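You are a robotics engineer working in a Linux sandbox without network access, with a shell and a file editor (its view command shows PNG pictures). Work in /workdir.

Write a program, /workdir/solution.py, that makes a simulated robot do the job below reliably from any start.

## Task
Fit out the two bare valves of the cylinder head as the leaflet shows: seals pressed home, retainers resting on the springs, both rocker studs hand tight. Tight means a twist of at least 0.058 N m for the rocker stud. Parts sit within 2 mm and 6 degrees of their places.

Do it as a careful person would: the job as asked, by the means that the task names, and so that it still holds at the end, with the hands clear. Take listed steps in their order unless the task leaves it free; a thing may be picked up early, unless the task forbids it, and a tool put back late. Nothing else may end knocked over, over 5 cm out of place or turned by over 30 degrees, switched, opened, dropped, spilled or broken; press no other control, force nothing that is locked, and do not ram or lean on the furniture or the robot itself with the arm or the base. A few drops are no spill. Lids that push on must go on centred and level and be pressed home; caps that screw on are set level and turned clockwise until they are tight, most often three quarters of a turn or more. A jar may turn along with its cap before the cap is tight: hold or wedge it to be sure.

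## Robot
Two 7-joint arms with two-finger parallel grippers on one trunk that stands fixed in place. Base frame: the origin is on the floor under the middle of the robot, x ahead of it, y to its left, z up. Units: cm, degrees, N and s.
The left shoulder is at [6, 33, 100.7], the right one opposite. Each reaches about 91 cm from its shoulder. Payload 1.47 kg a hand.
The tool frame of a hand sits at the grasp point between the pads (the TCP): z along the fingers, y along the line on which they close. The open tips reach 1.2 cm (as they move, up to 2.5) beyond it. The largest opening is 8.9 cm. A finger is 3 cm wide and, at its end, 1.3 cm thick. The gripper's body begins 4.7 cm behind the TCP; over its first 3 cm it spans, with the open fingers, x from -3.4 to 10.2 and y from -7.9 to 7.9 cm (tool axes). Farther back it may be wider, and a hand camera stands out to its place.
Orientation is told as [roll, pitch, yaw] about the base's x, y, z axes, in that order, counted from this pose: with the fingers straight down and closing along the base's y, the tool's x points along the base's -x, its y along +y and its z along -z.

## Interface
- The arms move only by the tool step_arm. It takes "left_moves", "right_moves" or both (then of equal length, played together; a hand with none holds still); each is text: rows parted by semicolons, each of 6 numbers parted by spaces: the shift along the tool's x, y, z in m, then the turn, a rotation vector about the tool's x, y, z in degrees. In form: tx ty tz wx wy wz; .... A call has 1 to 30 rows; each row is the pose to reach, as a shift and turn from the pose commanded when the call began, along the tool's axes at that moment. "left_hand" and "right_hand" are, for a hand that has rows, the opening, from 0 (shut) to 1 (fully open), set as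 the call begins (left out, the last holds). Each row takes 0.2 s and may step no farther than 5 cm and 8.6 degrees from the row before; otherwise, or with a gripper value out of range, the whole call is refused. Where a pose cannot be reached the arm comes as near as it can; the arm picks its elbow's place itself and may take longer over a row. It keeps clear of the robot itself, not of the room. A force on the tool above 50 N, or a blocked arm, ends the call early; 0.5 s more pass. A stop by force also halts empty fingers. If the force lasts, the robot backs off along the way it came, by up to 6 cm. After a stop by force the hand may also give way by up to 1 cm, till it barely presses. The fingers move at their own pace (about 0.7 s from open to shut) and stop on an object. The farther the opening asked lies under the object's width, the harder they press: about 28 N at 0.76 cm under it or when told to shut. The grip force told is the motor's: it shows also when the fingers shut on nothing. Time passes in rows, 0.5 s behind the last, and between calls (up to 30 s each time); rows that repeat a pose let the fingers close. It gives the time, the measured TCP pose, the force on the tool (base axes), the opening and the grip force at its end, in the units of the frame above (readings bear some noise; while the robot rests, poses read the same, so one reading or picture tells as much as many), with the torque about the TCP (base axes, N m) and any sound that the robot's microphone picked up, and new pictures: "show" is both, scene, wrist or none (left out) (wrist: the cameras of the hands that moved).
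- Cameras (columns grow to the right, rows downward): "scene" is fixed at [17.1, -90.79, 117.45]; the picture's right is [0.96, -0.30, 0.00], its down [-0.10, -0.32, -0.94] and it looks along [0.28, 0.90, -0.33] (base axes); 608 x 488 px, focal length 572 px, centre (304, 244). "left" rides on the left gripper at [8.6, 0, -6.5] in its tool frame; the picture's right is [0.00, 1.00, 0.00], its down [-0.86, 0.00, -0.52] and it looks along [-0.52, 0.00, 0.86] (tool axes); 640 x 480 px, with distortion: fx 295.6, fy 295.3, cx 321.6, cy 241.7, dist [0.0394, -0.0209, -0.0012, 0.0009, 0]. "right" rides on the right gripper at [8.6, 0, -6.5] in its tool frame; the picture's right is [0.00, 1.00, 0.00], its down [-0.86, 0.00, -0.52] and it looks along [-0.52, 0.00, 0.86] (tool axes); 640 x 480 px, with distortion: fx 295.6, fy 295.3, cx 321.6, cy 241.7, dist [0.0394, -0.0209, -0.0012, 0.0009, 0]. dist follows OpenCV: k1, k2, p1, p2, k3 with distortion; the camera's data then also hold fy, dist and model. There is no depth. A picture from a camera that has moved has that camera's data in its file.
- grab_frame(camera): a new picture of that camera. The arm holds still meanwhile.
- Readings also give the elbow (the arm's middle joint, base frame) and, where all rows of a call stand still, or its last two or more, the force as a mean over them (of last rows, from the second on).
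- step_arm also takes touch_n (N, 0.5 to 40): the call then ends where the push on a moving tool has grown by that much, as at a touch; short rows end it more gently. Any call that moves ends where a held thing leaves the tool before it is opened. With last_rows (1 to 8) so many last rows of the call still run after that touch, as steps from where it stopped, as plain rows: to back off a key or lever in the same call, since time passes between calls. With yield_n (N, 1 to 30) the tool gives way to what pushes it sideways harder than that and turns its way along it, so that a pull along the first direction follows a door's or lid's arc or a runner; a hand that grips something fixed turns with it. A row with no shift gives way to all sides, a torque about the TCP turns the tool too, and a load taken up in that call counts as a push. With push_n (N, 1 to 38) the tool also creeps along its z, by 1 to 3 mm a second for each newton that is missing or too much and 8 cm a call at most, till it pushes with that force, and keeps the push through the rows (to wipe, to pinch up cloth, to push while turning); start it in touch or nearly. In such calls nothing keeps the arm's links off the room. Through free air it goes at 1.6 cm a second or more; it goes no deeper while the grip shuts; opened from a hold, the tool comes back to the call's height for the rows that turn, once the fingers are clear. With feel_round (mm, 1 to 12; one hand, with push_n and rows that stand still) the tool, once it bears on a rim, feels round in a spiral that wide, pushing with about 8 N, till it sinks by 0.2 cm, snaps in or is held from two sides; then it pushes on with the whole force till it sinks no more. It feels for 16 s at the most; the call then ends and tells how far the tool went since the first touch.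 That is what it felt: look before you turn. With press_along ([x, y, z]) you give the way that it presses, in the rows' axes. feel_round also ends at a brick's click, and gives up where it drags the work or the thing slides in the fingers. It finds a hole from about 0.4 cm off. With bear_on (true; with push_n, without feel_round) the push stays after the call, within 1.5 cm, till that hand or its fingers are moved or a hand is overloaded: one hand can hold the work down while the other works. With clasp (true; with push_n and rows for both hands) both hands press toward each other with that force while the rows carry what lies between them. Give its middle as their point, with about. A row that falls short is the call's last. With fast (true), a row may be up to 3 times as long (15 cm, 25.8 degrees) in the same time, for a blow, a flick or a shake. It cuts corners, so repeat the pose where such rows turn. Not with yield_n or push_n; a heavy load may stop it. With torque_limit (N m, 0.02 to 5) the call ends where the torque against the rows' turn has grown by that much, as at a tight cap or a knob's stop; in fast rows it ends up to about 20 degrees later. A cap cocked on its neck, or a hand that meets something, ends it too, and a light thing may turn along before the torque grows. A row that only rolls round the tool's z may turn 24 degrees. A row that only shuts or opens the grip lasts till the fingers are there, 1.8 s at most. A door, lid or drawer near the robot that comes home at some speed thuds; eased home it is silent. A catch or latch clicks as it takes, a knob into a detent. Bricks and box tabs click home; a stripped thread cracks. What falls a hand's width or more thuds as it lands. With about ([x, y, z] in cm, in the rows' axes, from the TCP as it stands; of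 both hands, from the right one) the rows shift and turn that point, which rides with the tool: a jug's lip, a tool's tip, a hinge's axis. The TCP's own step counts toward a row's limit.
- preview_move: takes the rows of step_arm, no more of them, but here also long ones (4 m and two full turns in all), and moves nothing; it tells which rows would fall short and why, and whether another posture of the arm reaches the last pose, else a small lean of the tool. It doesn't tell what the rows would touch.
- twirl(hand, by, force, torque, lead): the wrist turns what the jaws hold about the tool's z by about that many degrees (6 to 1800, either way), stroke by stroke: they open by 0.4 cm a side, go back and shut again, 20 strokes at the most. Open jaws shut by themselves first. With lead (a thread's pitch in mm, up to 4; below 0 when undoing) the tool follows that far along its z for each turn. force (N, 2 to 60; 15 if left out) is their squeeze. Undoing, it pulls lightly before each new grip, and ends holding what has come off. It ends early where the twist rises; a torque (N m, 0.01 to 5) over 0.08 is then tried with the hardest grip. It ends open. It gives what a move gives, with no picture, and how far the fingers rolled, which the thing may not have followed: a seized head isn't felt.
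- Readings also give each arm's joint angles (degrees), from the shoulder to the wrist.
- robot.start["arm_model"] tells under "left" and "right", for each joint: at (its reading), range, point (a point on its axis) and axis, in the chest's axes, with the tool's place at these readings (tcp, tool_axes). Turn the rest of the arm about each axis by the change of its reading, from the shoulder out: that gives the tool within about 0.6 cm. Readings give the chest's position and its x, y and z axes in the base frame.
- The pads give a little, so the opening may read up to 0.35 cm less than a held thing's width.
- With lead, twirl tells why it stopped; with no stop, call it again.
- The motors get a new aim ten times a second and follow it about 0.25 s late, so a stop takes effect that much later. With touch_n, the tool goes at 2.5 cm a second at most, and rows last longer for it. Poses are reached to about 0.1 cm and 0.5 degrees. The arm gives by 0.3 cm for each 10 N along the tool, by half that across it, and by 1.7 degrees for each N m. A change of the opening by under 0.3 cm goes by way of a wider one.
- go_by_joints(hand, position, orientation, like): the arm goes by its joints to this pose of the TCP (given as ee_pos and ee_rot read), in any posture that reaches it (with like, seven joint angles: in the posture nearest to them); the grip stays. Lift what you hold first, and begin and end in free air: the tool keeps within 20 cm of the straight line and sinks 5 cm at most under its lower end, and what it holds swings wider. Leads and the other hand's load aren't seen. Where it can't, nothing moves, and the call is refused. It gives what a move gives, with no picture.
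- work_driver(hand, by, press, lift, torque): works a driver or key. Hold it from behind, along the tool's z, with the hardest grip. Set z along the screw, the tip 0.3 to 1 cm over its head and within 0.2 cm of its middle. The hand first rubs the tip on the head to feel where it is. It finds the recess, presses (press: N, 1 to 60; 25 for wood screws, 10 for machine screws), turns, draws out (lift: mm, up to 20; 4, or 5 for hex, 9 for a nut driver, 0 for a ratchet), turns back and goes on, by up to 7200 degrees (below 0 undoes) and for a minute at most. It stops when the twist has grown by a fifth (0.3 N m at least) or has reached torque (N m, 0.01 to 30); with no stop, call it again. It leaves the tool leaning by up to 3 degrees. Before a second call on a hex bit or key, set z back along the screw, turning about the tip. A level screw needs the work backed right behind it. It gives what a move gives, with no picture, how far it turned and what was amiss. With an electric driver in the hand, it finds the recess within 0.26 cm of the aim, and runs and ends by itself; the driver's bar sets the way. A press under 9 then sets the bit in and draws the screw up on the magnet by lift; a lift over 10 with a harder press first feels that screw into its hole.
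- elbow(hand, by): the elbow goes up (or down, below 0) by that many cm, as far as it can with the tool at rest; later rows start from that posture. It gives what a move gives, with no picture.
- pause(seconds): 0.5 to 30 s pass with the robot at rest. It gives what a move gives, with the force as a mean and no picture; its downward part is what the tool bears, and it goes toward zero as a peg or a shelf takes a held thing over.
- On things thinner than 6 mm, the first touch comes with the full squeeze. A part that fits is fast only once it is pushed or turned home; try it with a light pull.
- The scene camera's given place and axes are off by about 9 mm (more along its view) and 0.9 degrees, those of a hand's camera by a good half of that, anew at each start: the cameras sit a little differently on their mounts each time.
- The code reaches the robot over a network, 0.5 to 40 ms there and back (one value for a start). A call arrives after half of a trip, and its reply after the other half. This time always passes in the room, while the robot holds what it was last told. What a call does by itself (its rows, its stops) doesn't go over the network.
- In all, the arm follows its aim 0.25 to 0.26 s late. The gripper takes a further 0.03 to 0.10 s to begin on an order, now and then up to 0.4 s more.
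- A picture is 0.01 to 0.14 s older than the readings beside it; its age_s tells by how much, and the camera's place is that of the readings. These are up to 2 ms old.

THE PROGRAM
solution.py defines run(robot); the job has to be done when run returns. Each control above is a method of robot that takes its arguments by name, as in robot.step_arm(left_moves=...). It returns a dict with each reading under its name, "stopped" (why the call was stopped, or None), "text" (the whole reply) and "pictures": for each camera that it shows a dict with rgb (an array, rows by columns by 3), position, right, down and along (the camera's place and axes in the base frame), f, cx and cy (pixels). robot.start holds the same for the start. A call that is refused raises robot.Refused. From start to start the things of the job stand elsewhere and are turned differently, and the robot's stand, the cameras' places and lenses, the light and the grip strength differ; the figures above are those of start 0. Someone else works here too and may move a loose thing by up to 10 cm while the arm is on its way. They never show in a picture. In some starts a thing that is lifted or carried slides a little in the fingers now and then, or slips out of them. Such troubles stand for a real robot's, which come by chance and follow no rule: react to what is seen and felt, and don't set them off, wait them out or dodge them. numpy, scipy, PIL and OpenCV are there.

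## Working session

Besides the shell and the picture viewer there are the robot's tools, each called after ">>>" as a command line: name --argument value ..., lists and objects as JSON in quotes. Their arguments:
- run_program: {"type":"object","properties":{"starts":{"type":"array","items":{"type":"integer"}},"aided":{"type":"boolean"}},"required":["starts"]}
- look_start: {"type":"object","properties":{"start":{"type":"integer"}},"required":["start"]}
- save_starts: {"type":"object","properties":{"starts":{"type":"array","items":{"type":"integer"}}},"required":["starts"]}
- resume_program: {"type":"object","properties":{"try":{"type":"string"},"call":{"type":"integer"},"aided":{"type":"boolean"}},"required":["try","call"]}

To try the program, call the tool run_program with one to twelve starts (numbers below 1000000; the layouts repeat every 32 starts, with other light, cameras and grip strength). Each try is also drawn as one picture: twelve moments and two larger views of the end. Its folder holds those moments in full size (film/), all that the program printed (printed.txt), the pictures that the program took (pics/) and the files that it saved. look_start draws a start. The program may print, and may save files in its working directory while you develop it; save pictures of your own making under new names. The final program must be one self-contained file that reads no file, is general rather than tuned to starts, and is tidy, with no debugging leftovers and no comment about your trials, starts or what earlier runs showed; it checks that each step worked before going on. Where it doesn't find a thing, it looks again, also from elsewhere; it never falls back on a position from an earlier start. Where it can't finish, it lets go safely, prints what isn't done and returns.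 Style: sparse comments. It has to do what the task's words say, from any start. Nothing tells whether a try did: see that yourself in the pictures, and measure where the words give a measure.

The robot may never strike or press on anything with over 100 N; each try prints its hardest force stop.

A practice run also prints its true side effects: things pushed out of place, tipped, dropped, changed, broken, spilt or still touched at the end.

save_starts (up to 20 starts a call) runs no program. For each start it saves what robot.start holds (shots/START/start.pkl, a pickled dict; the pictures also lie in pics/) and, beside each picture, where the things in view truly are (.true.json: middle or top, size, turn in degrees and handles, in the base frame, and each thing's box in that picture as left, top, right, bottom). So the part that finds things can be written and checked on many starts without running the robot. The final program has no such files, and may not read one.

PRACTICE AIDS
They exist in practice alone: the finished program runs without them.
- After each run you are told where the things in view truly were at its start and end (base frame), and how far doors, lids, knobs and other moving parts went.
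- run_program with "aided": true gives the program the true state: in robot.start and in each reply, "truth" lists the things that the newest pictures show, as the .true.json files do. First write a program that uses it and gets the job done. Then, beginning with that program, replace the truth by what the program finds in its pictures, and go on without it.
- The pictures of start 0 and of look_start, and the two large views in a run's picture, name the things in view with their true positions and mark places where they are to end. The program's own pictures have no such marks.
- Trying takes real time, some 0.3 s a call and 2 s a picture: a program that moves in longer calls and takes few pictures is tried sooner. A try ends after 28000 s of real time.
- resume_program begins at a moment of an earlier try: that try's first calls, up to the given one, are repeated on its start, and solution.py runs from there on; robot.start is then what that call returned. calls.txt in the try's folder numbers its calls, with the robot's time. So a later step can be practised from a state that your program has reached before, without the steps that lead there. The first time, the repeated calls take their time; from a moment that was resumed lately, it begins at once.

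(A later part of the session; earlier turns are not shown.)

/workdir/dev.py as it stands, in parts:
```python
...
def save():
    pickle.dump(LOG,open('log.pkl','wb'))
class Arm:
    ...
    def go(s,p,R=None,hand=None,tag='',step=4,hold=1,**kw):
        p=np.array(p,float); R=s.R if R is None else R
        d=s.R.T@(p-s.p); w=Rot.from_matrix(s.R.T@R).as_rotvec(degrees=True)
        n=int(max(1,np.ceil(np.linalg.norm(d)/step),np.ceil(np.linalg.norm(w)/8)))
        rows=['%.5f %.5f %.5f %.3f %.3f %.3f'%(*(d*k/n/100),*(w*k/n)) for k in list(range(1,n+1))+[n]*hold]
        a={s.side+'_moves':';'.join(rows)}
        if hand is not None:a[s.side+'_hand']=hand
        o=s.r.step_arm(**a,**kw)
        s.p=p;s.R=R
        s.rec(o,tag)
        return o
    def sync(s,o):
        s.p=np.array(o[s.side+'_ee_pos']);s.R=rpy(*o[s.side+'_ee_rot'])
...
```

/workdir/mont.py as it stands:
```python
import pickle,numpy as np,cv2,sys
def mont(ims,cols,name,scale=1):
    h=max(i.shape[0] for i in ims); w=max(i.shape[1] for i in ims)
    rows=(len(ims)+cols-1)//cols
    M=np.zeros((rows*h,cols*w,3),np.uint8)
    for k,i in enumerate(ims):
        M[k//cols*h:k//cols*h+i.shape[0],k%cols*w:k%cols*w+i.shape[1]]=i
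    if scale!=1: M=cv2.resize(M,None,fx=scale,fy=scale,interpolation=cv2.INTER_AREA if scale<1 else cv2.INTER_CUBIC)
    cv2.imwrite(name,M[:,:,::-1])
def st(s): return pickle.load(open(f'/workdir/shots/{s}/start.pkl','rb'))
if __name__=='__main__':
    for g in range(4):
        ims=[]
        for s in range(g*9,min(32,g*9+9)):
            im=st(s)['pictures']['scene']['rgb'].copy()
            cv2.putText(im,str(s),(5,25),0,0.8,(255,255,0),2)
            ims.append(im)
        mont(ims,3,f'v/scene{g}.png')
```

View /workdir/v/a.png

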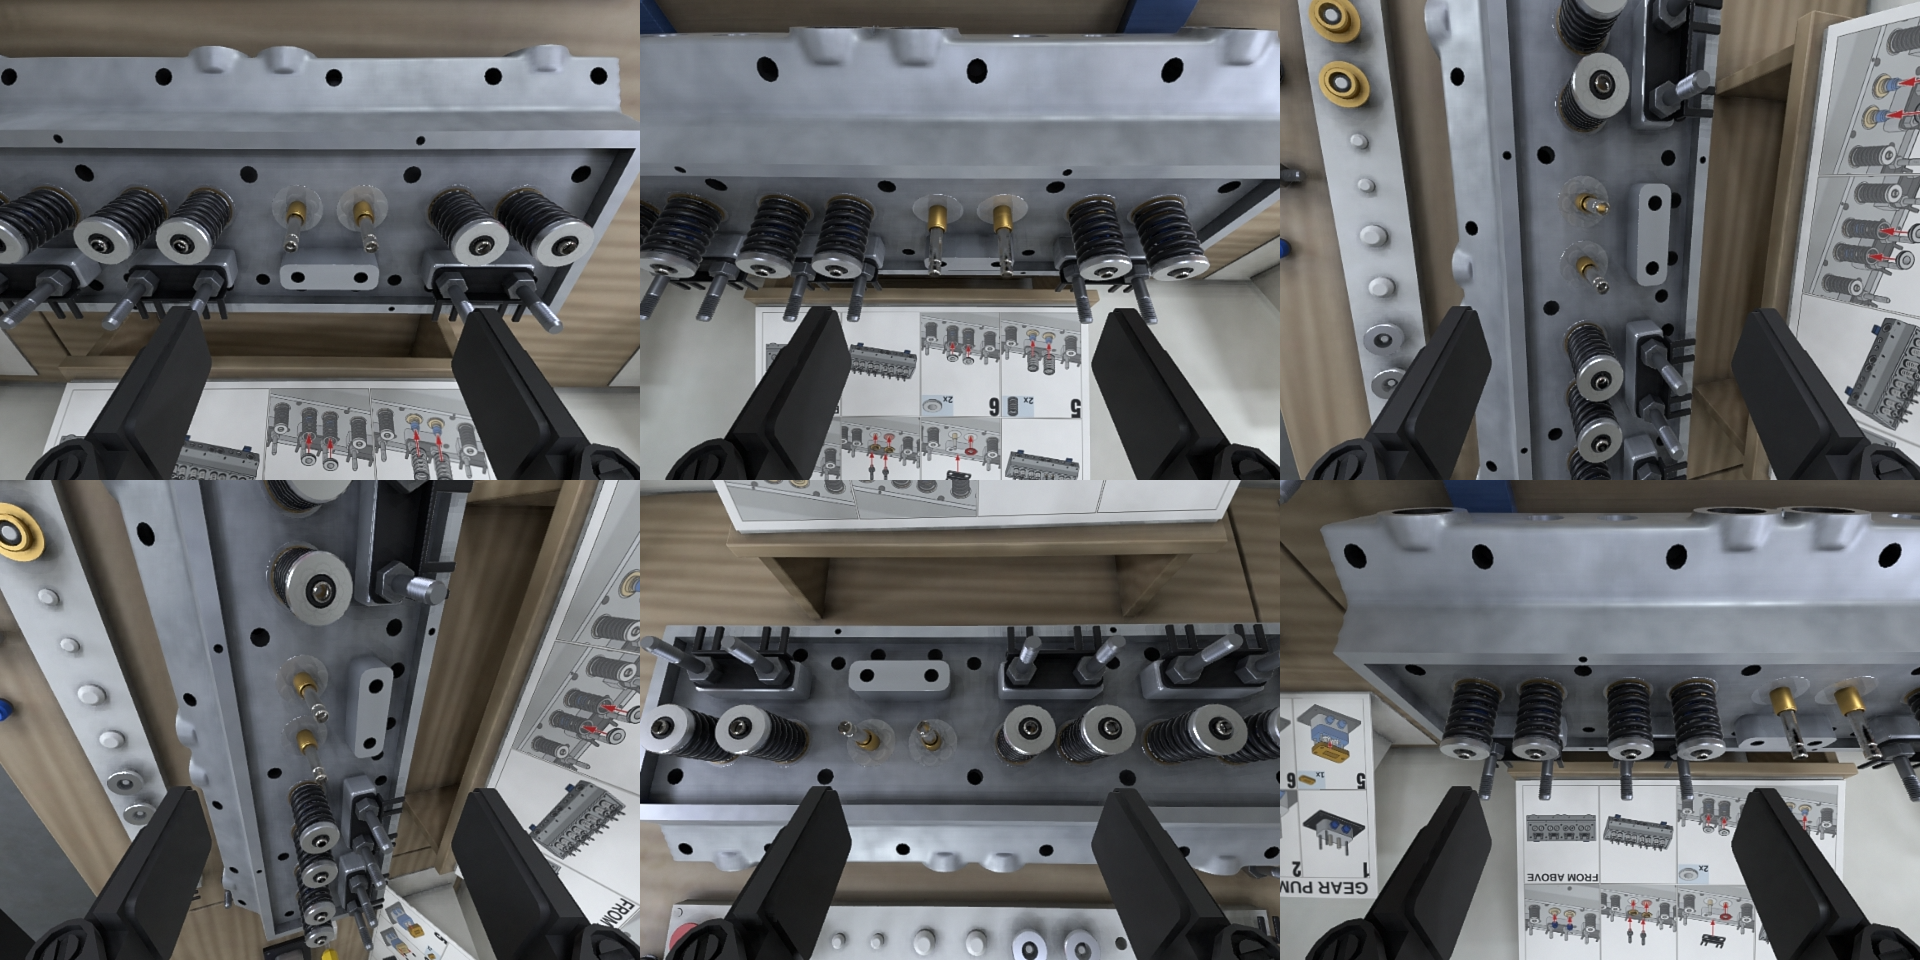

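View /workdir/v/b.png

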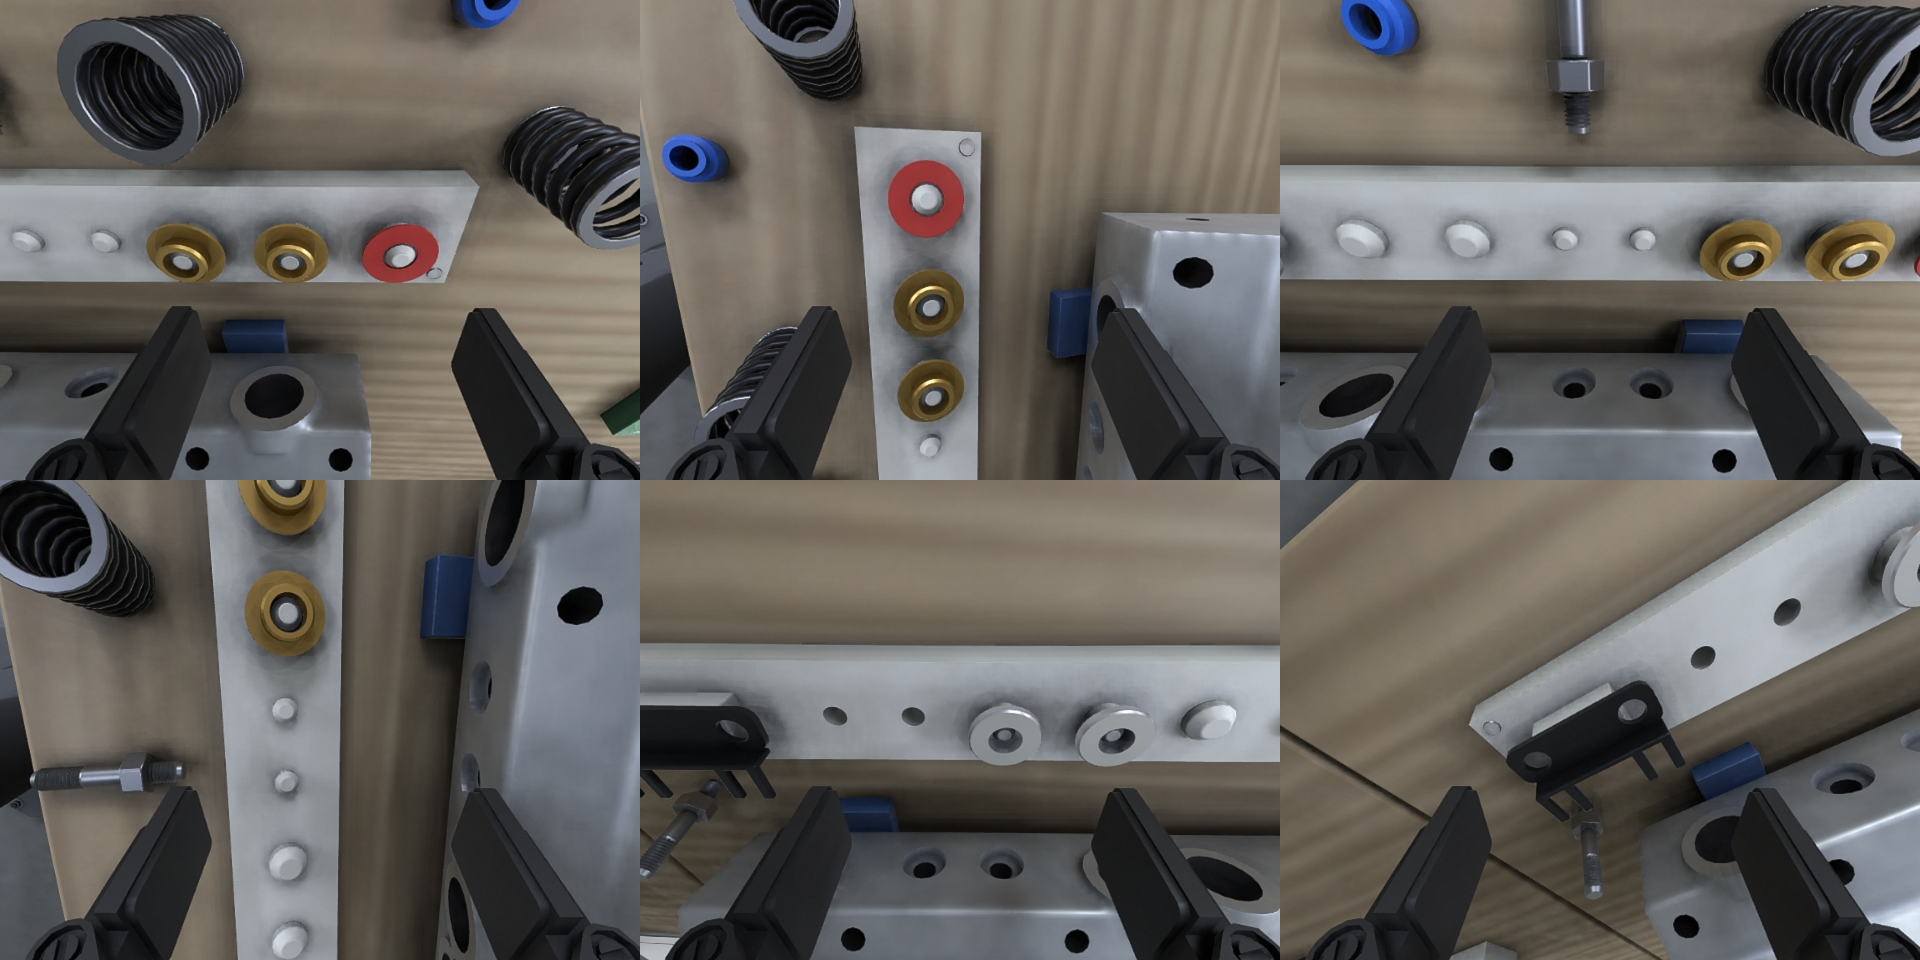

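```bash
cd /workdir; cat > geo.py <<'E'
import numpy as np, cv2, pickle
from scipy.spatial.transform import Rotation as Rot
from scipy.optimize import least_squares
R0=np.diag([-1.,1,-1])
def rpy(r,p,y): return Rot.from_euler('xyz',[r,p,y],degrees=True).as_matrix()@R0
def rv(w): return cv2.Rodrigues(np.asarray(w,float))[0]
a=np.radians(31.17)
MR=np.array([[0,1,0],[-np.cos(a),0,-np.sin(a)],[-np.sin(a),0,np.cos(a)]]).T
MP=np.array([8.6,0,-6.5])
class Cam:
    def __init__(s,pic,C=None,A=None):
        s.rgb=pic['rgb'];s.f=np.array([pic['f'],pic.get('fy',pic['f'])]);s.c=np.array([pic['cx'],pic['cy']]);s.d=np.array(pic.get('dist',np.zeros(5)))
        s.C=np.array(pic['position']) if C is None else C
        s.A=np.array([pic['right'],pic['down'],pic['along']]).T if A is None else A
    def px(s,P):
        q=(np.asarray(P)-s.C)@s.A
        x=q[...,0]/q[...,2];y=q[...,1]/q[...,2];r=np.minimum(x*x+y*y,2.2);k1,k2,p1,p2,_=s.d
        k=1+k1*r+k2*r*r
        return np.stack([x*k+2*p1*x*y+p2*(r+2*x*x),y*k+p1*(r+2*y*y)+2*p2*x*y],-1)*s.f+s.c
    def ray(s,uv):
        t=(np.asarray(uv,float)-s.c)/s.f;x,y=t[...,0],t[...,1];k1,k2,p1,p2,_=s.d
        for _ in range(6):
            r=x*x+y*y;k=1+k1*r+k2*r*r
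            x,y=(t[...,0]-2*p1*x*y-p2*(r+2*x*x))/k,(t[...,1]-p1*(r+2*y*y)-2*p2*x*y)/k
        d=np.stack([x,y,np.ones_like(x)],-1)@s.A.T
        return d/np.linalg.norm(d,axis=-1,keepdims=True)
    def on(s,uv,val,ax=2):
        d=s.ray(uv);return s.C+d*((val-s.C[ax])/d[...,ax])[...,None]
def spots(rgb):
    g=cv2.cvtColor(rgb,cv2.COLOR_RGB2GRAY).astype(np.float32)
    out=[]
    bg=cv2.morphologyEx(cv2.GaussianBlur(g,(0,0),1),cv2.MORPH_CLOSE,np.ones((41,41),np.uint8))
    m=((g+3)<0.5*(bg+3)).astype(np.uint8)
    cs,_=cv2.findContours(m,cv2.RETR_LIST,cv2.CHAIN_APPROX_NONE)
    for c in cs:
        if len(c)<8 or len(c)>160: continue
        A=cv2.contourArea(c)
        if A<6: continue
        (x,y),(w,h),t=cv2.fitEllipse(c)
        if not(0.88<A/(np.pi*w*h/4+1e-9)<1.1) or min(w,h)<0.3*max(w,h): continue
        r=int(max(w,h)/2+5);x0,y0=int(round(x)),int(round(y))
        if x0<r or y0<r or x0+r>=g.shape[1] or y0+r>=g.shape[0]: continue
        P=g[y0-r:y0+r+1,x0-r:x0+r+1];Y,X=np.mgrid[y0-r:y0+r+1,x0-r:x0+r+1]
        t=np.radians(t);u=(X-x)*np.cos(t)+(Y-y)*np.sin(t);v=-(X-x)*np.sin(t)+(Y-y)*np.cos(t)
        e=lambda k:(u/(w/2+k))**2+(v/(h/2+k))**2<1
        ring=e(4)&~e(2.2);inner=e(-0.2*min(w,h))
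        if not inner.any(): continue
        hi=np.median(P[ring]);lo=np.median(P[inner])
        if lo>0.55*hi or np.percentile(P[ring],5)<0.6*hi: continue
        W=np.clip((hi*0.8+lo*0.2-P)/(0.6*(hi-lo)),0,1)*e(2.2)
        out.append([(W*X).sum()/W.sum(),(W*Y).sum()/W.sum(),max(w,h)/2+0.5,np.sqrt(W.sum()/np.pi)])
    return np.array(out).reshape(-1,4)
E
cat > sfm.py <<'E'
from geo import *
L=pickle.load(open('runs/005_start3/log.pkl','rb'))
V=[l for l in L if l['pic'] is not None]
for l in V:
    o=l['o'];l['p']=np.array(o['right_ee_pos']);l['R']=rpy(*o['right_ee_rot']);l['s']=spots(l['pic']['rgb'])
    c=Cam(l['pic']);l['cp']=c.C;l['cA']=c.A
    l['dp']=l['R'].T@(c.C-l['p'])-MP;l['dr']=Rot.from_matrix((l['R']@MR).T@c.A).as_rotvec(degrees=True)
print('cam vs ee',np.mean([l['dp'] for l in V],0),np.std([l['dp'] for l in V],0),np.mean([l['dr'] for l in V],0),np.std([l['dr'] for l in V],0))
print([len(l['s']) for l in V])
def cams(m,dv=None):
    out=[]
    for i,l in enumerate(V):
        p,R=l['p'],l['R']
        if dv is not None: p=p+dv[i,:3];R=rv(dv[i,3:])@R
        out.append(Cam(l['pic'],p+R@(MP+m[:3]),R@MR@rv(m[3:6])))
        if len(m)>6: out[-1].f=out[-1].f*(1+m[6]);out[-1].c=out[-1].c+m[7:9]
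    return out
m=np.zeros(6);dv=np.zeros((len(V),6))
for tol in (0.7,0.4,0.15,0.08):
    C=cams(m,dv)
    obs=[(i,k) for i,l in enumerate(V) for k in range(len(l['s']))]
    O=np.array([C[i].C for i,k in obs]);D=np.array([C[i].ray(V[i]['s'][k,:2]) for i,k in obs]);I=np.array([i for i,k in obs]);ra=np.array([V[i]['s'][k,2]/295 for i,k in obs])
    cand=[]
    for a in range(len(obs)):
        w=O[a]-O;b=D@D[a];d=w@D[a];e=(w*D).sum(1);den=1-b*b+1e-9
        s=(b*e-d)/den;t=(e-b*d)/den
        P=O[a]+s[:,None]*D[a];Q=O+t[:,None]*D
        ok=(np.linalg.norm(P-Q,axis=1)<tol)&(den>0.05)&(s>5)&(t>5)&(P[:,2]>72)&(P[:,2]<89)&(I>I[a])
        cand+=list((P+Q)[ok]/2)
    cand=np.array(cand);w=cand[:,None]-O;dist=np.linalg.norm(np.cross(w,D),axis=2);M=dist<tol
    pts=[];tr=[]
    while True:
        sc=(M*(1-0.7*dist/tol)).sum(1);j=sc.argmax()
        if M[j].sum()<(5 if tol>0.2 else 3):break
        ids=np.nonzero(M[j])[0];pts.append(cand[j]);tr.append(ids);M[:,ids]=False
    pts=np.array(pts);pi=np.concatenate([[j]*len(t) for j,t in enumerate(tr)]);oi=np.concatenate(tr)
    uv=np.array([V[obs[o][0]]['s'][obs[o][1],:2] for o in oi]);vi=I[oi]
    nm=6 if tol>0.1 else 9
    def res(x):
        m=x[:nm];dv=x[nm:nm+6*len(V)].reshape(-1,6);P=x[nm+6*len(V):].reshape(-1,3);C=cams(m,dv)
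        r=np.zeros_like(uv)
        for i,c in enumerate(C): r[vi==i]=c.px(P[pi[vi==i]])-uv[vi==i]
        return np.r_[r.ravel()/0.25,(dv/[.06,.06,.06,.0012,.0012,.0012]).ravel(),m[:3]/0.5,m[3:6]/0.02]
    x=least_squares(res,np.r_[m,np.zeros(nm-6),dv.ravel(),pts.ravel()],loss='soft_l1',f_scale=2,max_nfev=25).x
    m=x[:nm];dv=x[nm:nm+6*len(V)].reshape(-1,6);pts=x[nm+6*len(V):].reshape(-1,3)
    r=np.linalg.norm(res(x)[:uv.size].reshape(-1,2)*0.25,axis=1)
    print(tol,len(pts),'med px',np.median(r),'mount',m[:3].round(3),np.degrees(m[3:6]).round(2),m[6:],'dv',dv[:,:3].std(0).round(3),np.degrees(dv[:,3:].std(0)).round(3))
C=cams(m,dv)
for j in np.lexsort((pts[:,1],pts[:,0].round(0))):
    t=tr[j];rad=np.median([ra[o]*((pts[j]-O[o])@C[I[o]].A[:,2]) for o in t])
    print(pts[j].round(2),len(t),'r %.2f'%rad,'e %.2f'%np.median(r[pi==j]))
pickle.dump([(l['tag'],c) for l,c in zip(V,C)],open('cams3.pkl','wb'))
E
time python3 sfm.py
```

```text
cam vs ee [ 0.02759143 -0.01336189 -0.03130366] [0.10230084 0.09746372 0.10031011] [ 0.0377977   0.00488107 -0.01791773] [0.08427396 0.08474636 0.07457868]
[17, 19, 14, 15, 16, 17, 14, 13, 16, 13, 15, 12, 13, 19, 16, 17, 11, 3, 3, 4, 1, 6, 3, 5, 2, 5, 4]
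0.7 23 med px 0.7591586058201423 mount [-0.072 -0.104  0.28 ] [-0.4  -0.32 -0.3 ] [] dv [0.054 0.054 0.06 ] [0.31  0.417 0.48 ]
0.4 24 med px 0.15773072730148036 mount [-0.109 -0.173  0.421] [-0.58 -0.36 -0.3 ] [] dv [0.081 0.089 0.1  ] [0.14  0.172 0.083]
0.15 22 med px 0.06876399801368138 mount [-0.268 -0.235  0.616] [-0.75 -0.43 -0.23] [] dv [0.045 0.068 0.07 ] [0.037 0.029 0.047]
0.08 26 med px 0.06420845725810104 mount [-0.265 -0.249  0.636] [-0.71 -0.43 -0.22] [-0.00075055 -0.24258214 -0.41127113] dv [0.045 0.068 0.069] [0.04  0.026 0.049]
[ 43.54 -16.15  74.49] 4 r 0.60 e 0.09
[ 43.54 -12.54  74.47] 8 r 0.64 e 0.11
[43.55 -3.88 76.2 ] 6 r 0.82 e 0.14
[ 52.37 -22.44  80.62] 8 r 0.64 e 0.05
[ 52.37 -15.45  80.62] 12 r 0.61 e 0.05
[52.37 -4.75 80.62] 18 r 0.62 e 0.08
[52.37  6.84 80.62] 18 r 0.63 e 0.05
[52.37 17.53 80.63] 13 r 0.65 e 0.06
[52.36 24.52 80.63] 8 r 0.62 e 0.05
[55.46 -9.94 85.17] 12 r 0.29 e 0.09
[55.45 12.03 85.19] 11 r 0.29 e 0.04
[ 57.95 -21.29  84.12] 7 r 0.63 e 0.09
[ 57.94 -10.12  84.12] 14 r 0.64 e 0.06
[57.94  1.04 84.12] 16 r 0.62 e 0.05
[57.94 12.21 84.12] 12 r 0.63 e 0.05
[57.93 23.38 84.14] 7 r 0.76 e 0.07
[60.53 -6.91 88.99] 7 r 0.76 e 0.08
[60.53 -2.17 88.99] 8 r 0.77 e 0.11
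[60.53 15.42 89.  ] 11 r 0.79 e 0.06
[60.53 20.16 88.99] 7 r 0.85 e 0.06
[65.13  4.26 86.32] 14 r 0.53 e 0.08
[65.13  9.   86.32] 13 r 0.54 e 0.04
[ 67.03 -10.13  84.22] 6 r 0.60 e 0.45
[67.13  1.05 84.12] 11 r 0.62 e 0.05
[67.12 12.22 84.14] 12 r 0.62 e 0.10
[69.44 -9.95 85.15] 3 r 0.26 e 0.14
real	1m5.211s
user	1m4.033s
sys	0m1.859s
```

```bash
cd /workdir; cat >> geo.py <<'E'
# head frame: origin on deck, on the valve line, mid length
H=[]
for y in (-23.48,-16.49,-5.795,5.795,16.49,23.48): H.append((-8.165,y,-3.5,.63))
for y in (-10.985,10.985): H+= [(-5.075,y,1.06,.29),(8.92,y,1.06,.29)]
for y in (-22.33,-11.165,0,11.165,22.33): H.append((-2.59,y,0,.63))
for y in (-11.17,0,11.17): H.append((6.595,y,0,.62))
for y in (3.215,7.955): H.append((4.6,y,2.2,.53))
H=np.array(H)
def locate(cam,sp,z0=84.12):
    best=(0,None)
    Q={z:cam.on(sp[:,:2],z0+z) for z in set(H[:,2])}
    ok={}
    for a,h in enumerate(H):
        r=sp[:,2]/295*((Q[h[2]]-cam.C)@cam.A[:,2])
        ok[a]=(r>0.6*h[3])&(r<1.6*h[3])
    for yaw in np.radians(np.arange(-20,21,1.5)):
        R=rv([0,0,yaw])
        T=np.concatenate([(Q[h[2]][ok[a]]-R@h[:3])[:,:2] for a,h in enumerate(H)])
        if not len(T): continue
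        w=np.exp(-((T[:,None]-T)**2).sum(-1)/2/0.6**2);s=w.sum(1);j=s.argmax()
        if s[j]>best[0]: best=(s[j],w[j]@T/s[j],np.degrees(yaw))
    return best
E
python3 -c "
from geo import *
from mont import st
import json
for s in range(32):
    d=st(s);o=''
    T=[t for c in ['scene','left','right'] for t in json.load(open(f'shots/{s}/pics/000_{c}.true.json'))['things'] if 'shim' in t['name']][0]['centre']
    for c in ('left','right'):
        cam=Cam(d['pictures'][c]);sp=spots(cam.rgb);b=locate(cam,sp)
        o+=' | %d sc %.1f %s yaw %.1f'%(len(sp),b[0],(b[1]-T[:2]).round(1),b[2])
    x,y=T[0]+21.6,T[1]-26
    print(s,T[:2],o,' reach studs R %.1f %.1f L %.1f %.1f'%(np.hypot(x-6,y+3.2+33),np.hypot(x-6,y+7.95+33),np.hypot(x-6,y+3.2-33),np.hypot(x-6,y+7.95-33)))
"
```

```text
0 [33.5, 12.0]  | 14 sc 8.3 [ 16.8 -27.3] yaw -0.5 | 24 sc 14.6 [ 17.1 -26.2] yaw 1.0  reach studs R 53.9 56.0 L 65.8 62.7
1 [33.5, 32.0]  | 8 sc 4.9 [ 16.5 -26.2] yaw -0.5 | 17 sc 8.3 [ 16.6 -26.6] yaw -0.5  reach studs R 64.7 67.9 L 54.6 52.7
2 [43.5, 22.0]  | 12 sc 8.0 [ 16.5 -25.6] yaw 1.0 | 26 sc 13.6 [ 16.8 -26. ] yaw -0.5  reach studs R 67.3 69.7 L 68.1 65.9
3 [43.5, 27.0]  | 14 sc 7.7 [ 16.5 -25.9] yaw -0.5 | 24 sc 14.8 [ 16.5 -25.3] yaw -0.5  reach studs R 69.8 72.5 L 65.7 63.8
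4 [48.5, 22.0]  | 16 sc 8.3 [ 17.4 -26.6] yaw 1.0 | 20 sc 11.8 [ 16.6 -25.3] yaw 1.0  reach studs R 71.7 74.0 L 72.5 70.4
5 [43.5, 32.0]  | 10 sc 6.0 [ 16.9 -26. ] yaw -0.5 | 24 sc 14.0 [ 17.7 -26.2] yaw -0.5  reach studs R 72.6 75.5 L 63.7 62.1
6 [48.5, 12.0]  | 13 sc 6.3 [ 17.6 -26.2] yaw 1.0 | 13 sc 6.8 [ 16.2 -26.5] yaw -0.5  reach studs R 67.8 69.5 L 77.6 75.1
7 [38.5, 32.0]  | 9 sc 5.1 [ 17.5 -26.9] yaw -0.5 | 26 sc 11.0 [ 17.5 -24.7] yaw -0.5  reach studs R 68.6 71.6 L 59.1 57.4
8 [38.5, 22.0]  | 14 sc 9.5 [ 18.3 -25.5] yaw 1.0 | 26 sc 15.3 [ 16.7 -26. ] yaw -0.5  reach studs R 63.0 65.5 L 63.8 61.4
9 [38.5, 17.0]  | 12 sc 9.0 [ 17.2 -26.2] yaw 1.0 | 19 sc 8.2 [ 17.3 -25.5] yaw 1.0  reach studs R 60.6 62.8 L 66.6 63.9
10 [53.5, 12.0]  | 12 sc 6.3 [ 17.  -26.5] yaw -0.5 | 13 sc 7.8 [ 16.5 -25.9] yaw -0.5  reach studs R 72.6 74.2 L 81.8 79.4
11 [38.5, 17.0]  | 12 sc 6.9 [ 17.5 -26.6] yaw -0.5 | 20 sc 12.8 [ 17.1 -25.7] yaw -0.5  reach studs R 60.6 62.8 L 66.6 63.9
12 [38.5, 27.0]  | 12 sc 6.7 [ 17.5 -25.9] yaw 1.0 | 24 sc 12.5 [ 16.  -26.1] yaw -0.5  reach studs R 65.7 68.5 L 61.3 59.2
13 [48.5, 17.0]  | 11 sc 6.9 [ 17.3 -26.3] yaw -0.5 | 19 sc 7.9 [ 17.6 -26.3] yaw -0.5  reach studs R 69.6 71.6 L 74.9 72.6
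14 [53.5, 17.0]  | 10 sc 8.0 [ 17.4 -26.9] yaw -0.5 | 12 sc 5.8 [ 16.4 -26.8] yaw -0.5  reach studs R 74.3 76.1 L 79.2 77.0
15 [38.5, 17.0]  | 11 sc 6.8 [ 17.3 -25.4] yaw -0.5 | 21 sc 14.7 [ 17.3 -25.4] yaw -0.5  reach studs R 60.6 62.8 L 66.6 63.9
16 [53.5, 17.0]  | 13 sc 7.6 [ 16.9 -25.8] yaw -0.5 | 9 sc 7.8 [ 17.2 -26.5] yaw -0.5  reach studs R 74.3 76.1 L 79.2 77.0
17 [38.5, 17.0]  | 11 sc 7.4 [ 16.5 -26.4] yaw -0.5 | 18 sc 6.6 [ 16.4 -26.1] yaw -0.5  reach studs R 60.6 62.8 L 66.6 63.9
18 [53.5, 22.0]  | 16 sc 10.6 [ 16.5 -25.5] yaw -0.5 | 14 sc 9.0 [ 17.1 -26.3] yaw -0.5  reach studs R 76.2 78.4 L 76.9 75.0
19 [53.5, 17.0]  | 9 sc 5.5 [ 17.3 -26. ] yaw 1.0 | 17 sc 9.6 [ 17.9 -26.2] yaw -0.5  reach studs R 74.3 76.1 L 79.2 77.0
20 [48.5, 17.0]  | 14 sc 8.5 [ 16.9 -25.3] yaw -0.5 | 17 sc 7.7 [ 16.9 -25.5] yaw -0.5  reach studs R 69.6 71.6 L 74.9 72.6
21 [43.5, 12.0]  | 13 sc 8.2 [ 17.6 -25.2] yaw 1.0 | 19 sc 13.1 [ 16.7 -27. ] yaw 1.0  reach studs R 63.1 65.0 L 73.6 70.8
22 [33.5, 27.0]  | 11 sc 8.3 [ 17.2 -25.6] yaw 1.0 | 23 sc 12.2 [ 17.3 -26.3] yaw 1.0  reach studs R 61.6 64.6 L 56.9 54.7
23 [48.5, 32.0]  | 6 sc 4.0 [ 16.9 -25.9] yaw -0.5 | 18 sc 10.7 [ 16.8 -25.7] yaw -0.5  reach studs R 76.7 79.5 L 68.4 66.9
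24 [43.5, 32.0]  | 14 sc 11.4 [ 17.2 -26.3] yaw 1.0 | 22 sc 13.3 [ 17.6 -25.9] yaw -0.5  reach studs R 72.6 75.5 L 63.7 62.1
25 [53.5, 12.0]  | 11 sc 7.9 [ 16.9 -25.4] yaw -0.5 | 14 sc 6.7 [ 16.9 -26.1] yaw -0.5  reach studs R 72.6 74.2 L 81.8 79.4
26 [43.5, 12.0]  | 14 sc 9.0 [ 17.1 -26.4] yaw -0.5 | 19 sc 11.4 [ 17.7 -25.8] yaw -0.5  reach studs R 63.1 65.0 L 73.6 70.8
27 [53.5, 27.0]  | 13 sc 7.7 [ 17.1 -25.4] yaw -0.5 | 15 sc 6.6 [ 17.5 -25.9] yaw -0.5  reach studs R 78.5 80.8 L 74.9 73.2
28 [38.5, 22.0]  | 14 sc 9.5 [ 18.1 -26.3] yaw -0.5 | 19 sc 12.6 [ 17.3 -26. ] yaw -0.5  reach studs R 63.0 65.5 L 63.8 61.4
29 [38.5, 17.0]  | 16 sc 9.8 [ 17.  -26.1] yaw 1.0 | 26 sc 12.4 [ 17.6 -25.7] yaw 1.0  reach studs R 60.6 62.8 L 66.6 63.9
30 [53.5, 22.0]  | 9 sc 6.9 [ 16.2 -26.1] yaw -0.5 | 15 sc 10.3 [ 16.7 -25.9] yaw -0.5  reach studs R 76.2 78.4 L 76.9 75.0
31 [33.5, 17.0]  | 17 sc 10.8 [ 16.4 -26.6] yaw -0.5 | 25 sc 14.4 [ 17.3 -26.4] yaw -0.5  reach studs R 56.1 58.6 L 62.6 59.8
```

```bash
cd /workdir
cat > rect.py <<'E'
from geo import *
from mont import mont
def rect(cam,o,u,v,ru,rv_,s=60,grid=1,lab=''):
    o,u,v=map(lambda a:np.array(a,float),(o,u,v))
    U=np.arange(ru[0],ru[1],1/s);W=np.arange(rv_[1],rv_[0],-1/s)
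    P=o+U[None,:,None]*u+W[:,None,None]*v
    q=cam.px(P).astype(np.float32)
    im=cv2.remap(cam.rgb,q[...,0],q[...,1],cv2.INTER_CUBIC)
    im=(255*(im/255.)**0.75).astype(np.uint8)
    if grid:
        for a in np.arange(np.ceil(ru[0]/grid),ru[1]/grid)*grid:
            for b in np.arange(np.ceil(rv_[0]/grid),rv_[1]/grid)*grid:
                cv2.drawMarker(im,(int(round((a-ru[0])*s)),int(round((rv_[1]-b)*s))),(0,255,0),0,5,1)
            cv2.putText(im,'%g'%a,(int((a-ru[0])*s)-4,10),0,0.35,(255,255,0),1)
        for b in np.arange(np.ceil(rv_[0]/grid),rv_[1]/grid)*grid: cv2.putText(im,'%g'%b,(0,int((rv_[1]-b)*s)+4),0,0.35,(255,255,0),1)
    cv2.putText(im,lab,(20,im.shape[0]-5),0,0.5,(255,0,255),1)
    return im
def side(cam,o,ru,rv_,ax=(0,0,1),**k):
    ax=np.array(ax,float);u=np.cross(ax,cam.C-o);u/=np.linalg.norm(u)
    return rect(cam,o,u,ax,ru,rv_,**k)
E
python3 -c "
from rect import *
C=[c for t,c in pickle.load(open('cams3.pkl','rb'))]
O=np.array([60.53,1.04,84.12])
ims=[side(C[2],O+[0,3.215,0],(-2.2,2.2),(-2,8),lab='valve'),side(C[10],O+[0,3.215,0],(-2.2,2.2),(-2,8)),side(C[2],O+[0,-3.215,0],(-2.2,2.2),(-2,8)),side(C[2],O+[4.6,-3.215,0],(-2.2,2.2),(-2,8)),side(C[14],O+[4.6,-3.215,0],(-2.2,2.2),(-2,8)),side(C[10],O+[4.6,-3.215,0],(-2.2,2.2),(-2,8))]
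mont(ims,6,'v/a.png')
ims=[rect(C[9],O+[0,0,2.2],(0,1,0),(1,0,0),(0,11),(2,9),lab='boss'),rect(C[14],O+[0,0,2.5],(0,1,0),(1,0,0),(-11,0),(2,9),lab='plate'),rect(C[26],[44.3,-22.2,76.1],(0,1,0),(1,0,0),(-5.5,5.5),(-3.5,3.5)),rect(C[25],[44.3,-22.2,76.1],(0,1,0),(1,0,0),(-5.5,5.5),(-3.5,3.5))]
mont(ims,2,'v/b.png')
"
```

```text
(no output)
```

View /workdir/v/a.png

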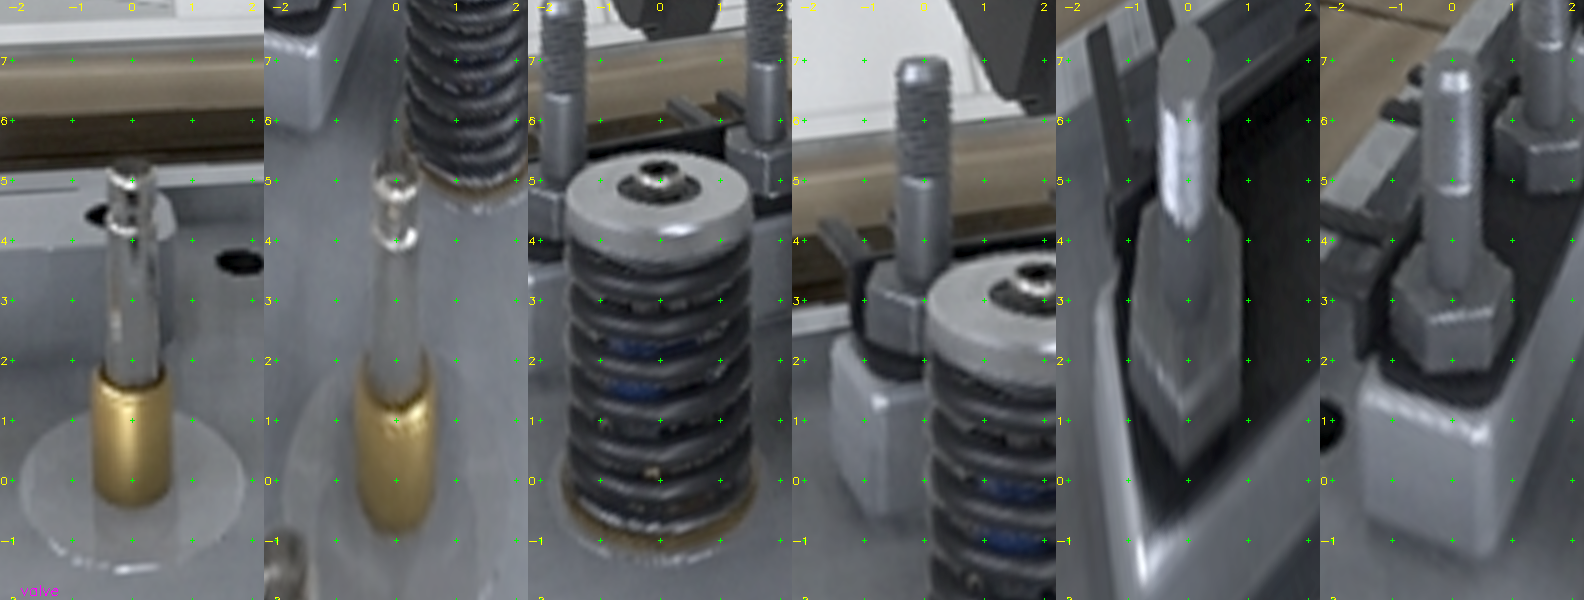

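View /workdir/v/b.png

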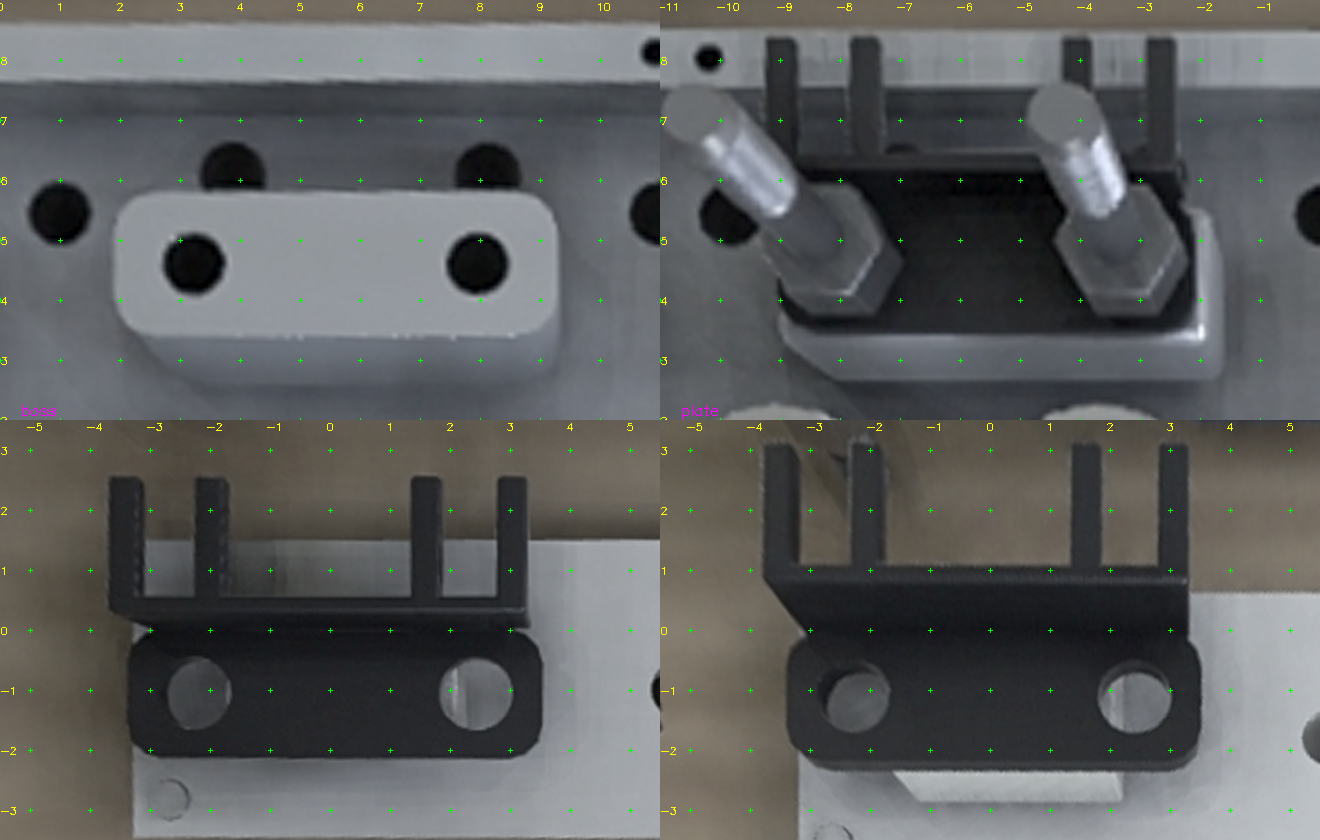

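```bash
cd /workdir; python3 -c "
from rect import *
C=[c for t,c in pickle.load(open('cams3.pkl','rb'))]
O=np.array([60.53,1.04,84.12])
ims=[rect(C[17],[43.5,0,74.5],(0,1,0),(1,0,0),(10,32),(-3.5,3.5),s=40),rect(C[23],[43.5,0,74.5],(0,1,0),(1,0,0),(-20,2),(-3.5,3.5),s=40),rect(C[21],[43.5,0,74.5],(0,1,0),(1,0,0),(-6,16),(-3.5,3.5),s=40),rect(C[26],[43.5,0,74.5],(0,1,0),(1,0,0),(-30,-8),(-3.5,3.5),s=40)]
mont(ims,2,'v/a.png')
ims=[rect(C[20],[35.9,10.7,73.7],(0,1,0),(1,0,0),(-2,2),(-3.5,3.5),s=70),side(C[25],np.array([50.1,-26,73]),(-2,2),(-.7,6.3),s=70),side(C[19],np.array([43.5,17.6,75.6]),(-2,2),(-4,3),s=70),side(C[23],np.array([43.5,-8.5,75.3]),(-2,2),(-4,3),s=70),side(C[21],np.array([43.5,-8.5,75.3]),(-2,2),(-4,3),s=70),side(C[18],np.array([34.6,28.6,73]),(-2,2),(-3,4),s=70)]
mont(ims,6,'v/b.png')
"
```

```text
(no output)
```

View /workdir/v/a.png

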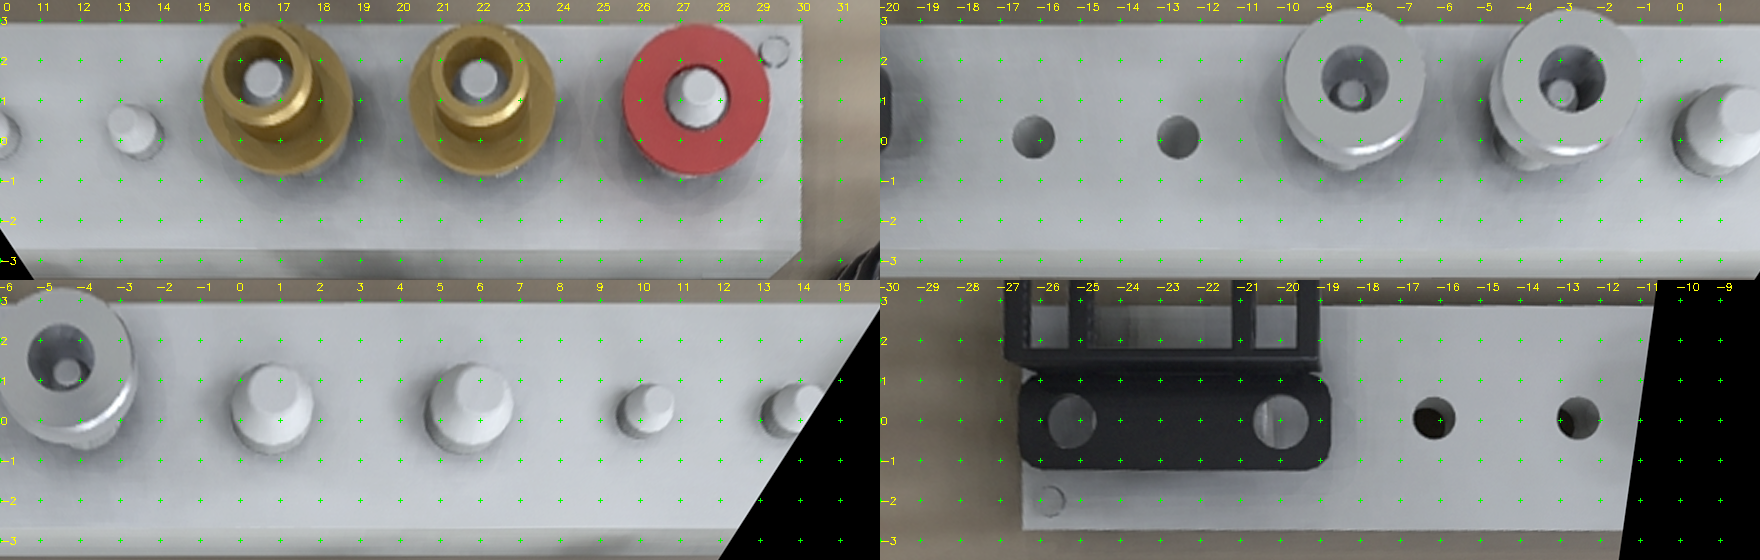

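View /workdir/v/b.png

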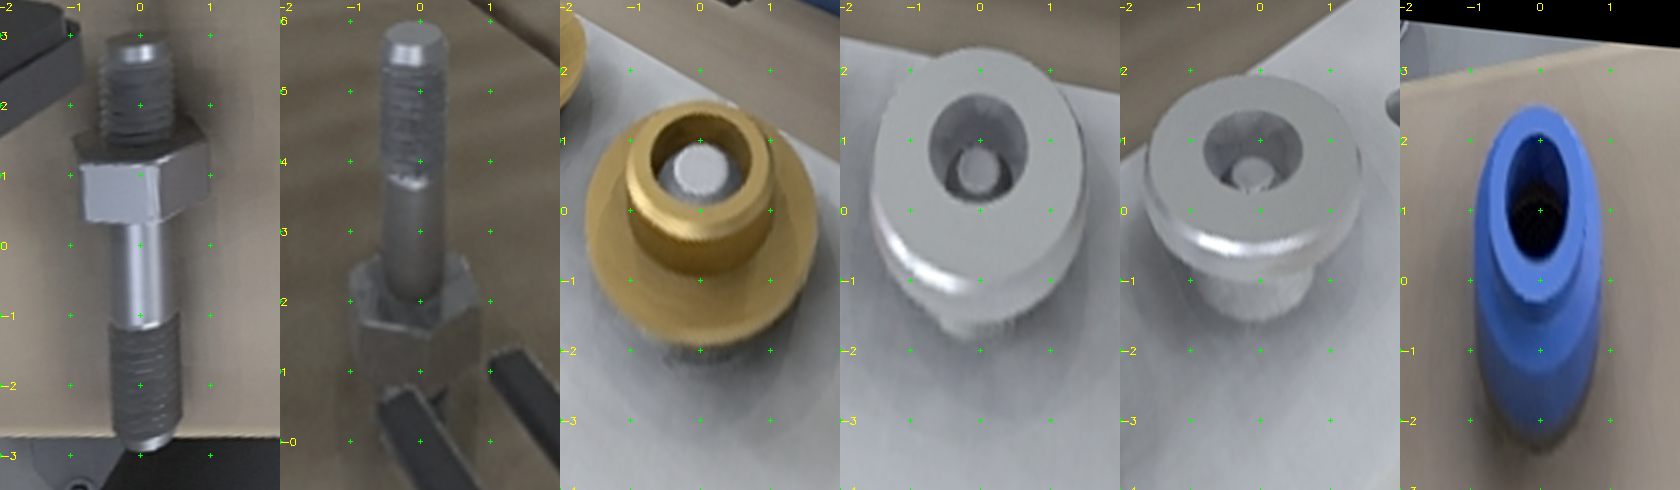

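```bash
cd /workdir
python3 - <<'E'
s=open('/workdir/dev.py').read()
s=s.replace("""        s.p=p;s.R=R
        s.rec""","""        s.p=p;s.R=R
        if o['stopped'] or np.linalg.norm(o[s.side+'_ee_pos']-p)>0.6: print('RESYNC',p,[x for x in o['text'].split('\\n') if not x.startswith(('left','right','chest','t:'))]);s.sync(o)
        s.rec""")
open('/workdir/dev.py','w').write(s)
E
cat > solution.py <<'E'
import sys; sys.path.insert(0,'/workdir')
from dev import *
def run(robot):
    L=Arm(robot,'left');R=Arm(robot,'right')
    L.go([30,50,114],rpy(0,0,0))
    sc=robot.start['pictures']['scene']
    P=sc['position']+sc['along']*42; P[2]=90
    az=np.degrees(np.arctan2(*(P-sc['position'])[1::-1])); print(az)
    R.go([P[0],P[1],100],rpy(0,0,az-90-20))
    for yaw,h,z in [(az-90,1,92),(az-90,0.4,92),(az-180,0.4,92),(az-180,1,92),(az-180,0,92),(az-180,1,83),(az-270,1,83)]:
        R.go([P[0]-3,P[1]-3,z],rpy(0,0,yaw),hand=h,show='scene',hold=3,tag='grip')
    R.go([36,-20,98],rpy(0,0,az-180))
    R.go([40,-10,92],rpy(0,0,0))
    for y,z in ((-7,80.5),(4,81),(14,83),(24,83)):
        R.go([43,y,88],rpy(0,-30,0),tag='x')
        R.go([43,y,z+1.5],rpy(0,-30,0),show='wrist',tag='low')
        R.go([43,y,88],rpy(0,-30,0),tag='x')
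    R.go([34,4.5,88],rpy(0,-35,0),tag='x')
    R.go([34,4.5,78.5],rpy(0,-35,0),show='wrist',tag='seal')
    R.go([34,4.5,90],rpy(0,-35,0),tag='x')
    R.go([31,19,90],rpy(0,-40,0),tag='x')
    R.go([30,19,80],rpy(0,-40,0),show='wrist',tag='spring')
    R.go([30,19,92],rpy(0,-40,0),tag='x')
    R.go([44,-12,92],rpy(0,0,-45),tag='x')
    R.go([44,-18,84],Rot.from_euler('z',-90,degrees=True).as_matrix()@rpy(0,-30,0),show='wrist',tag='plate')
    save()
E
```

```text
(no output)
```

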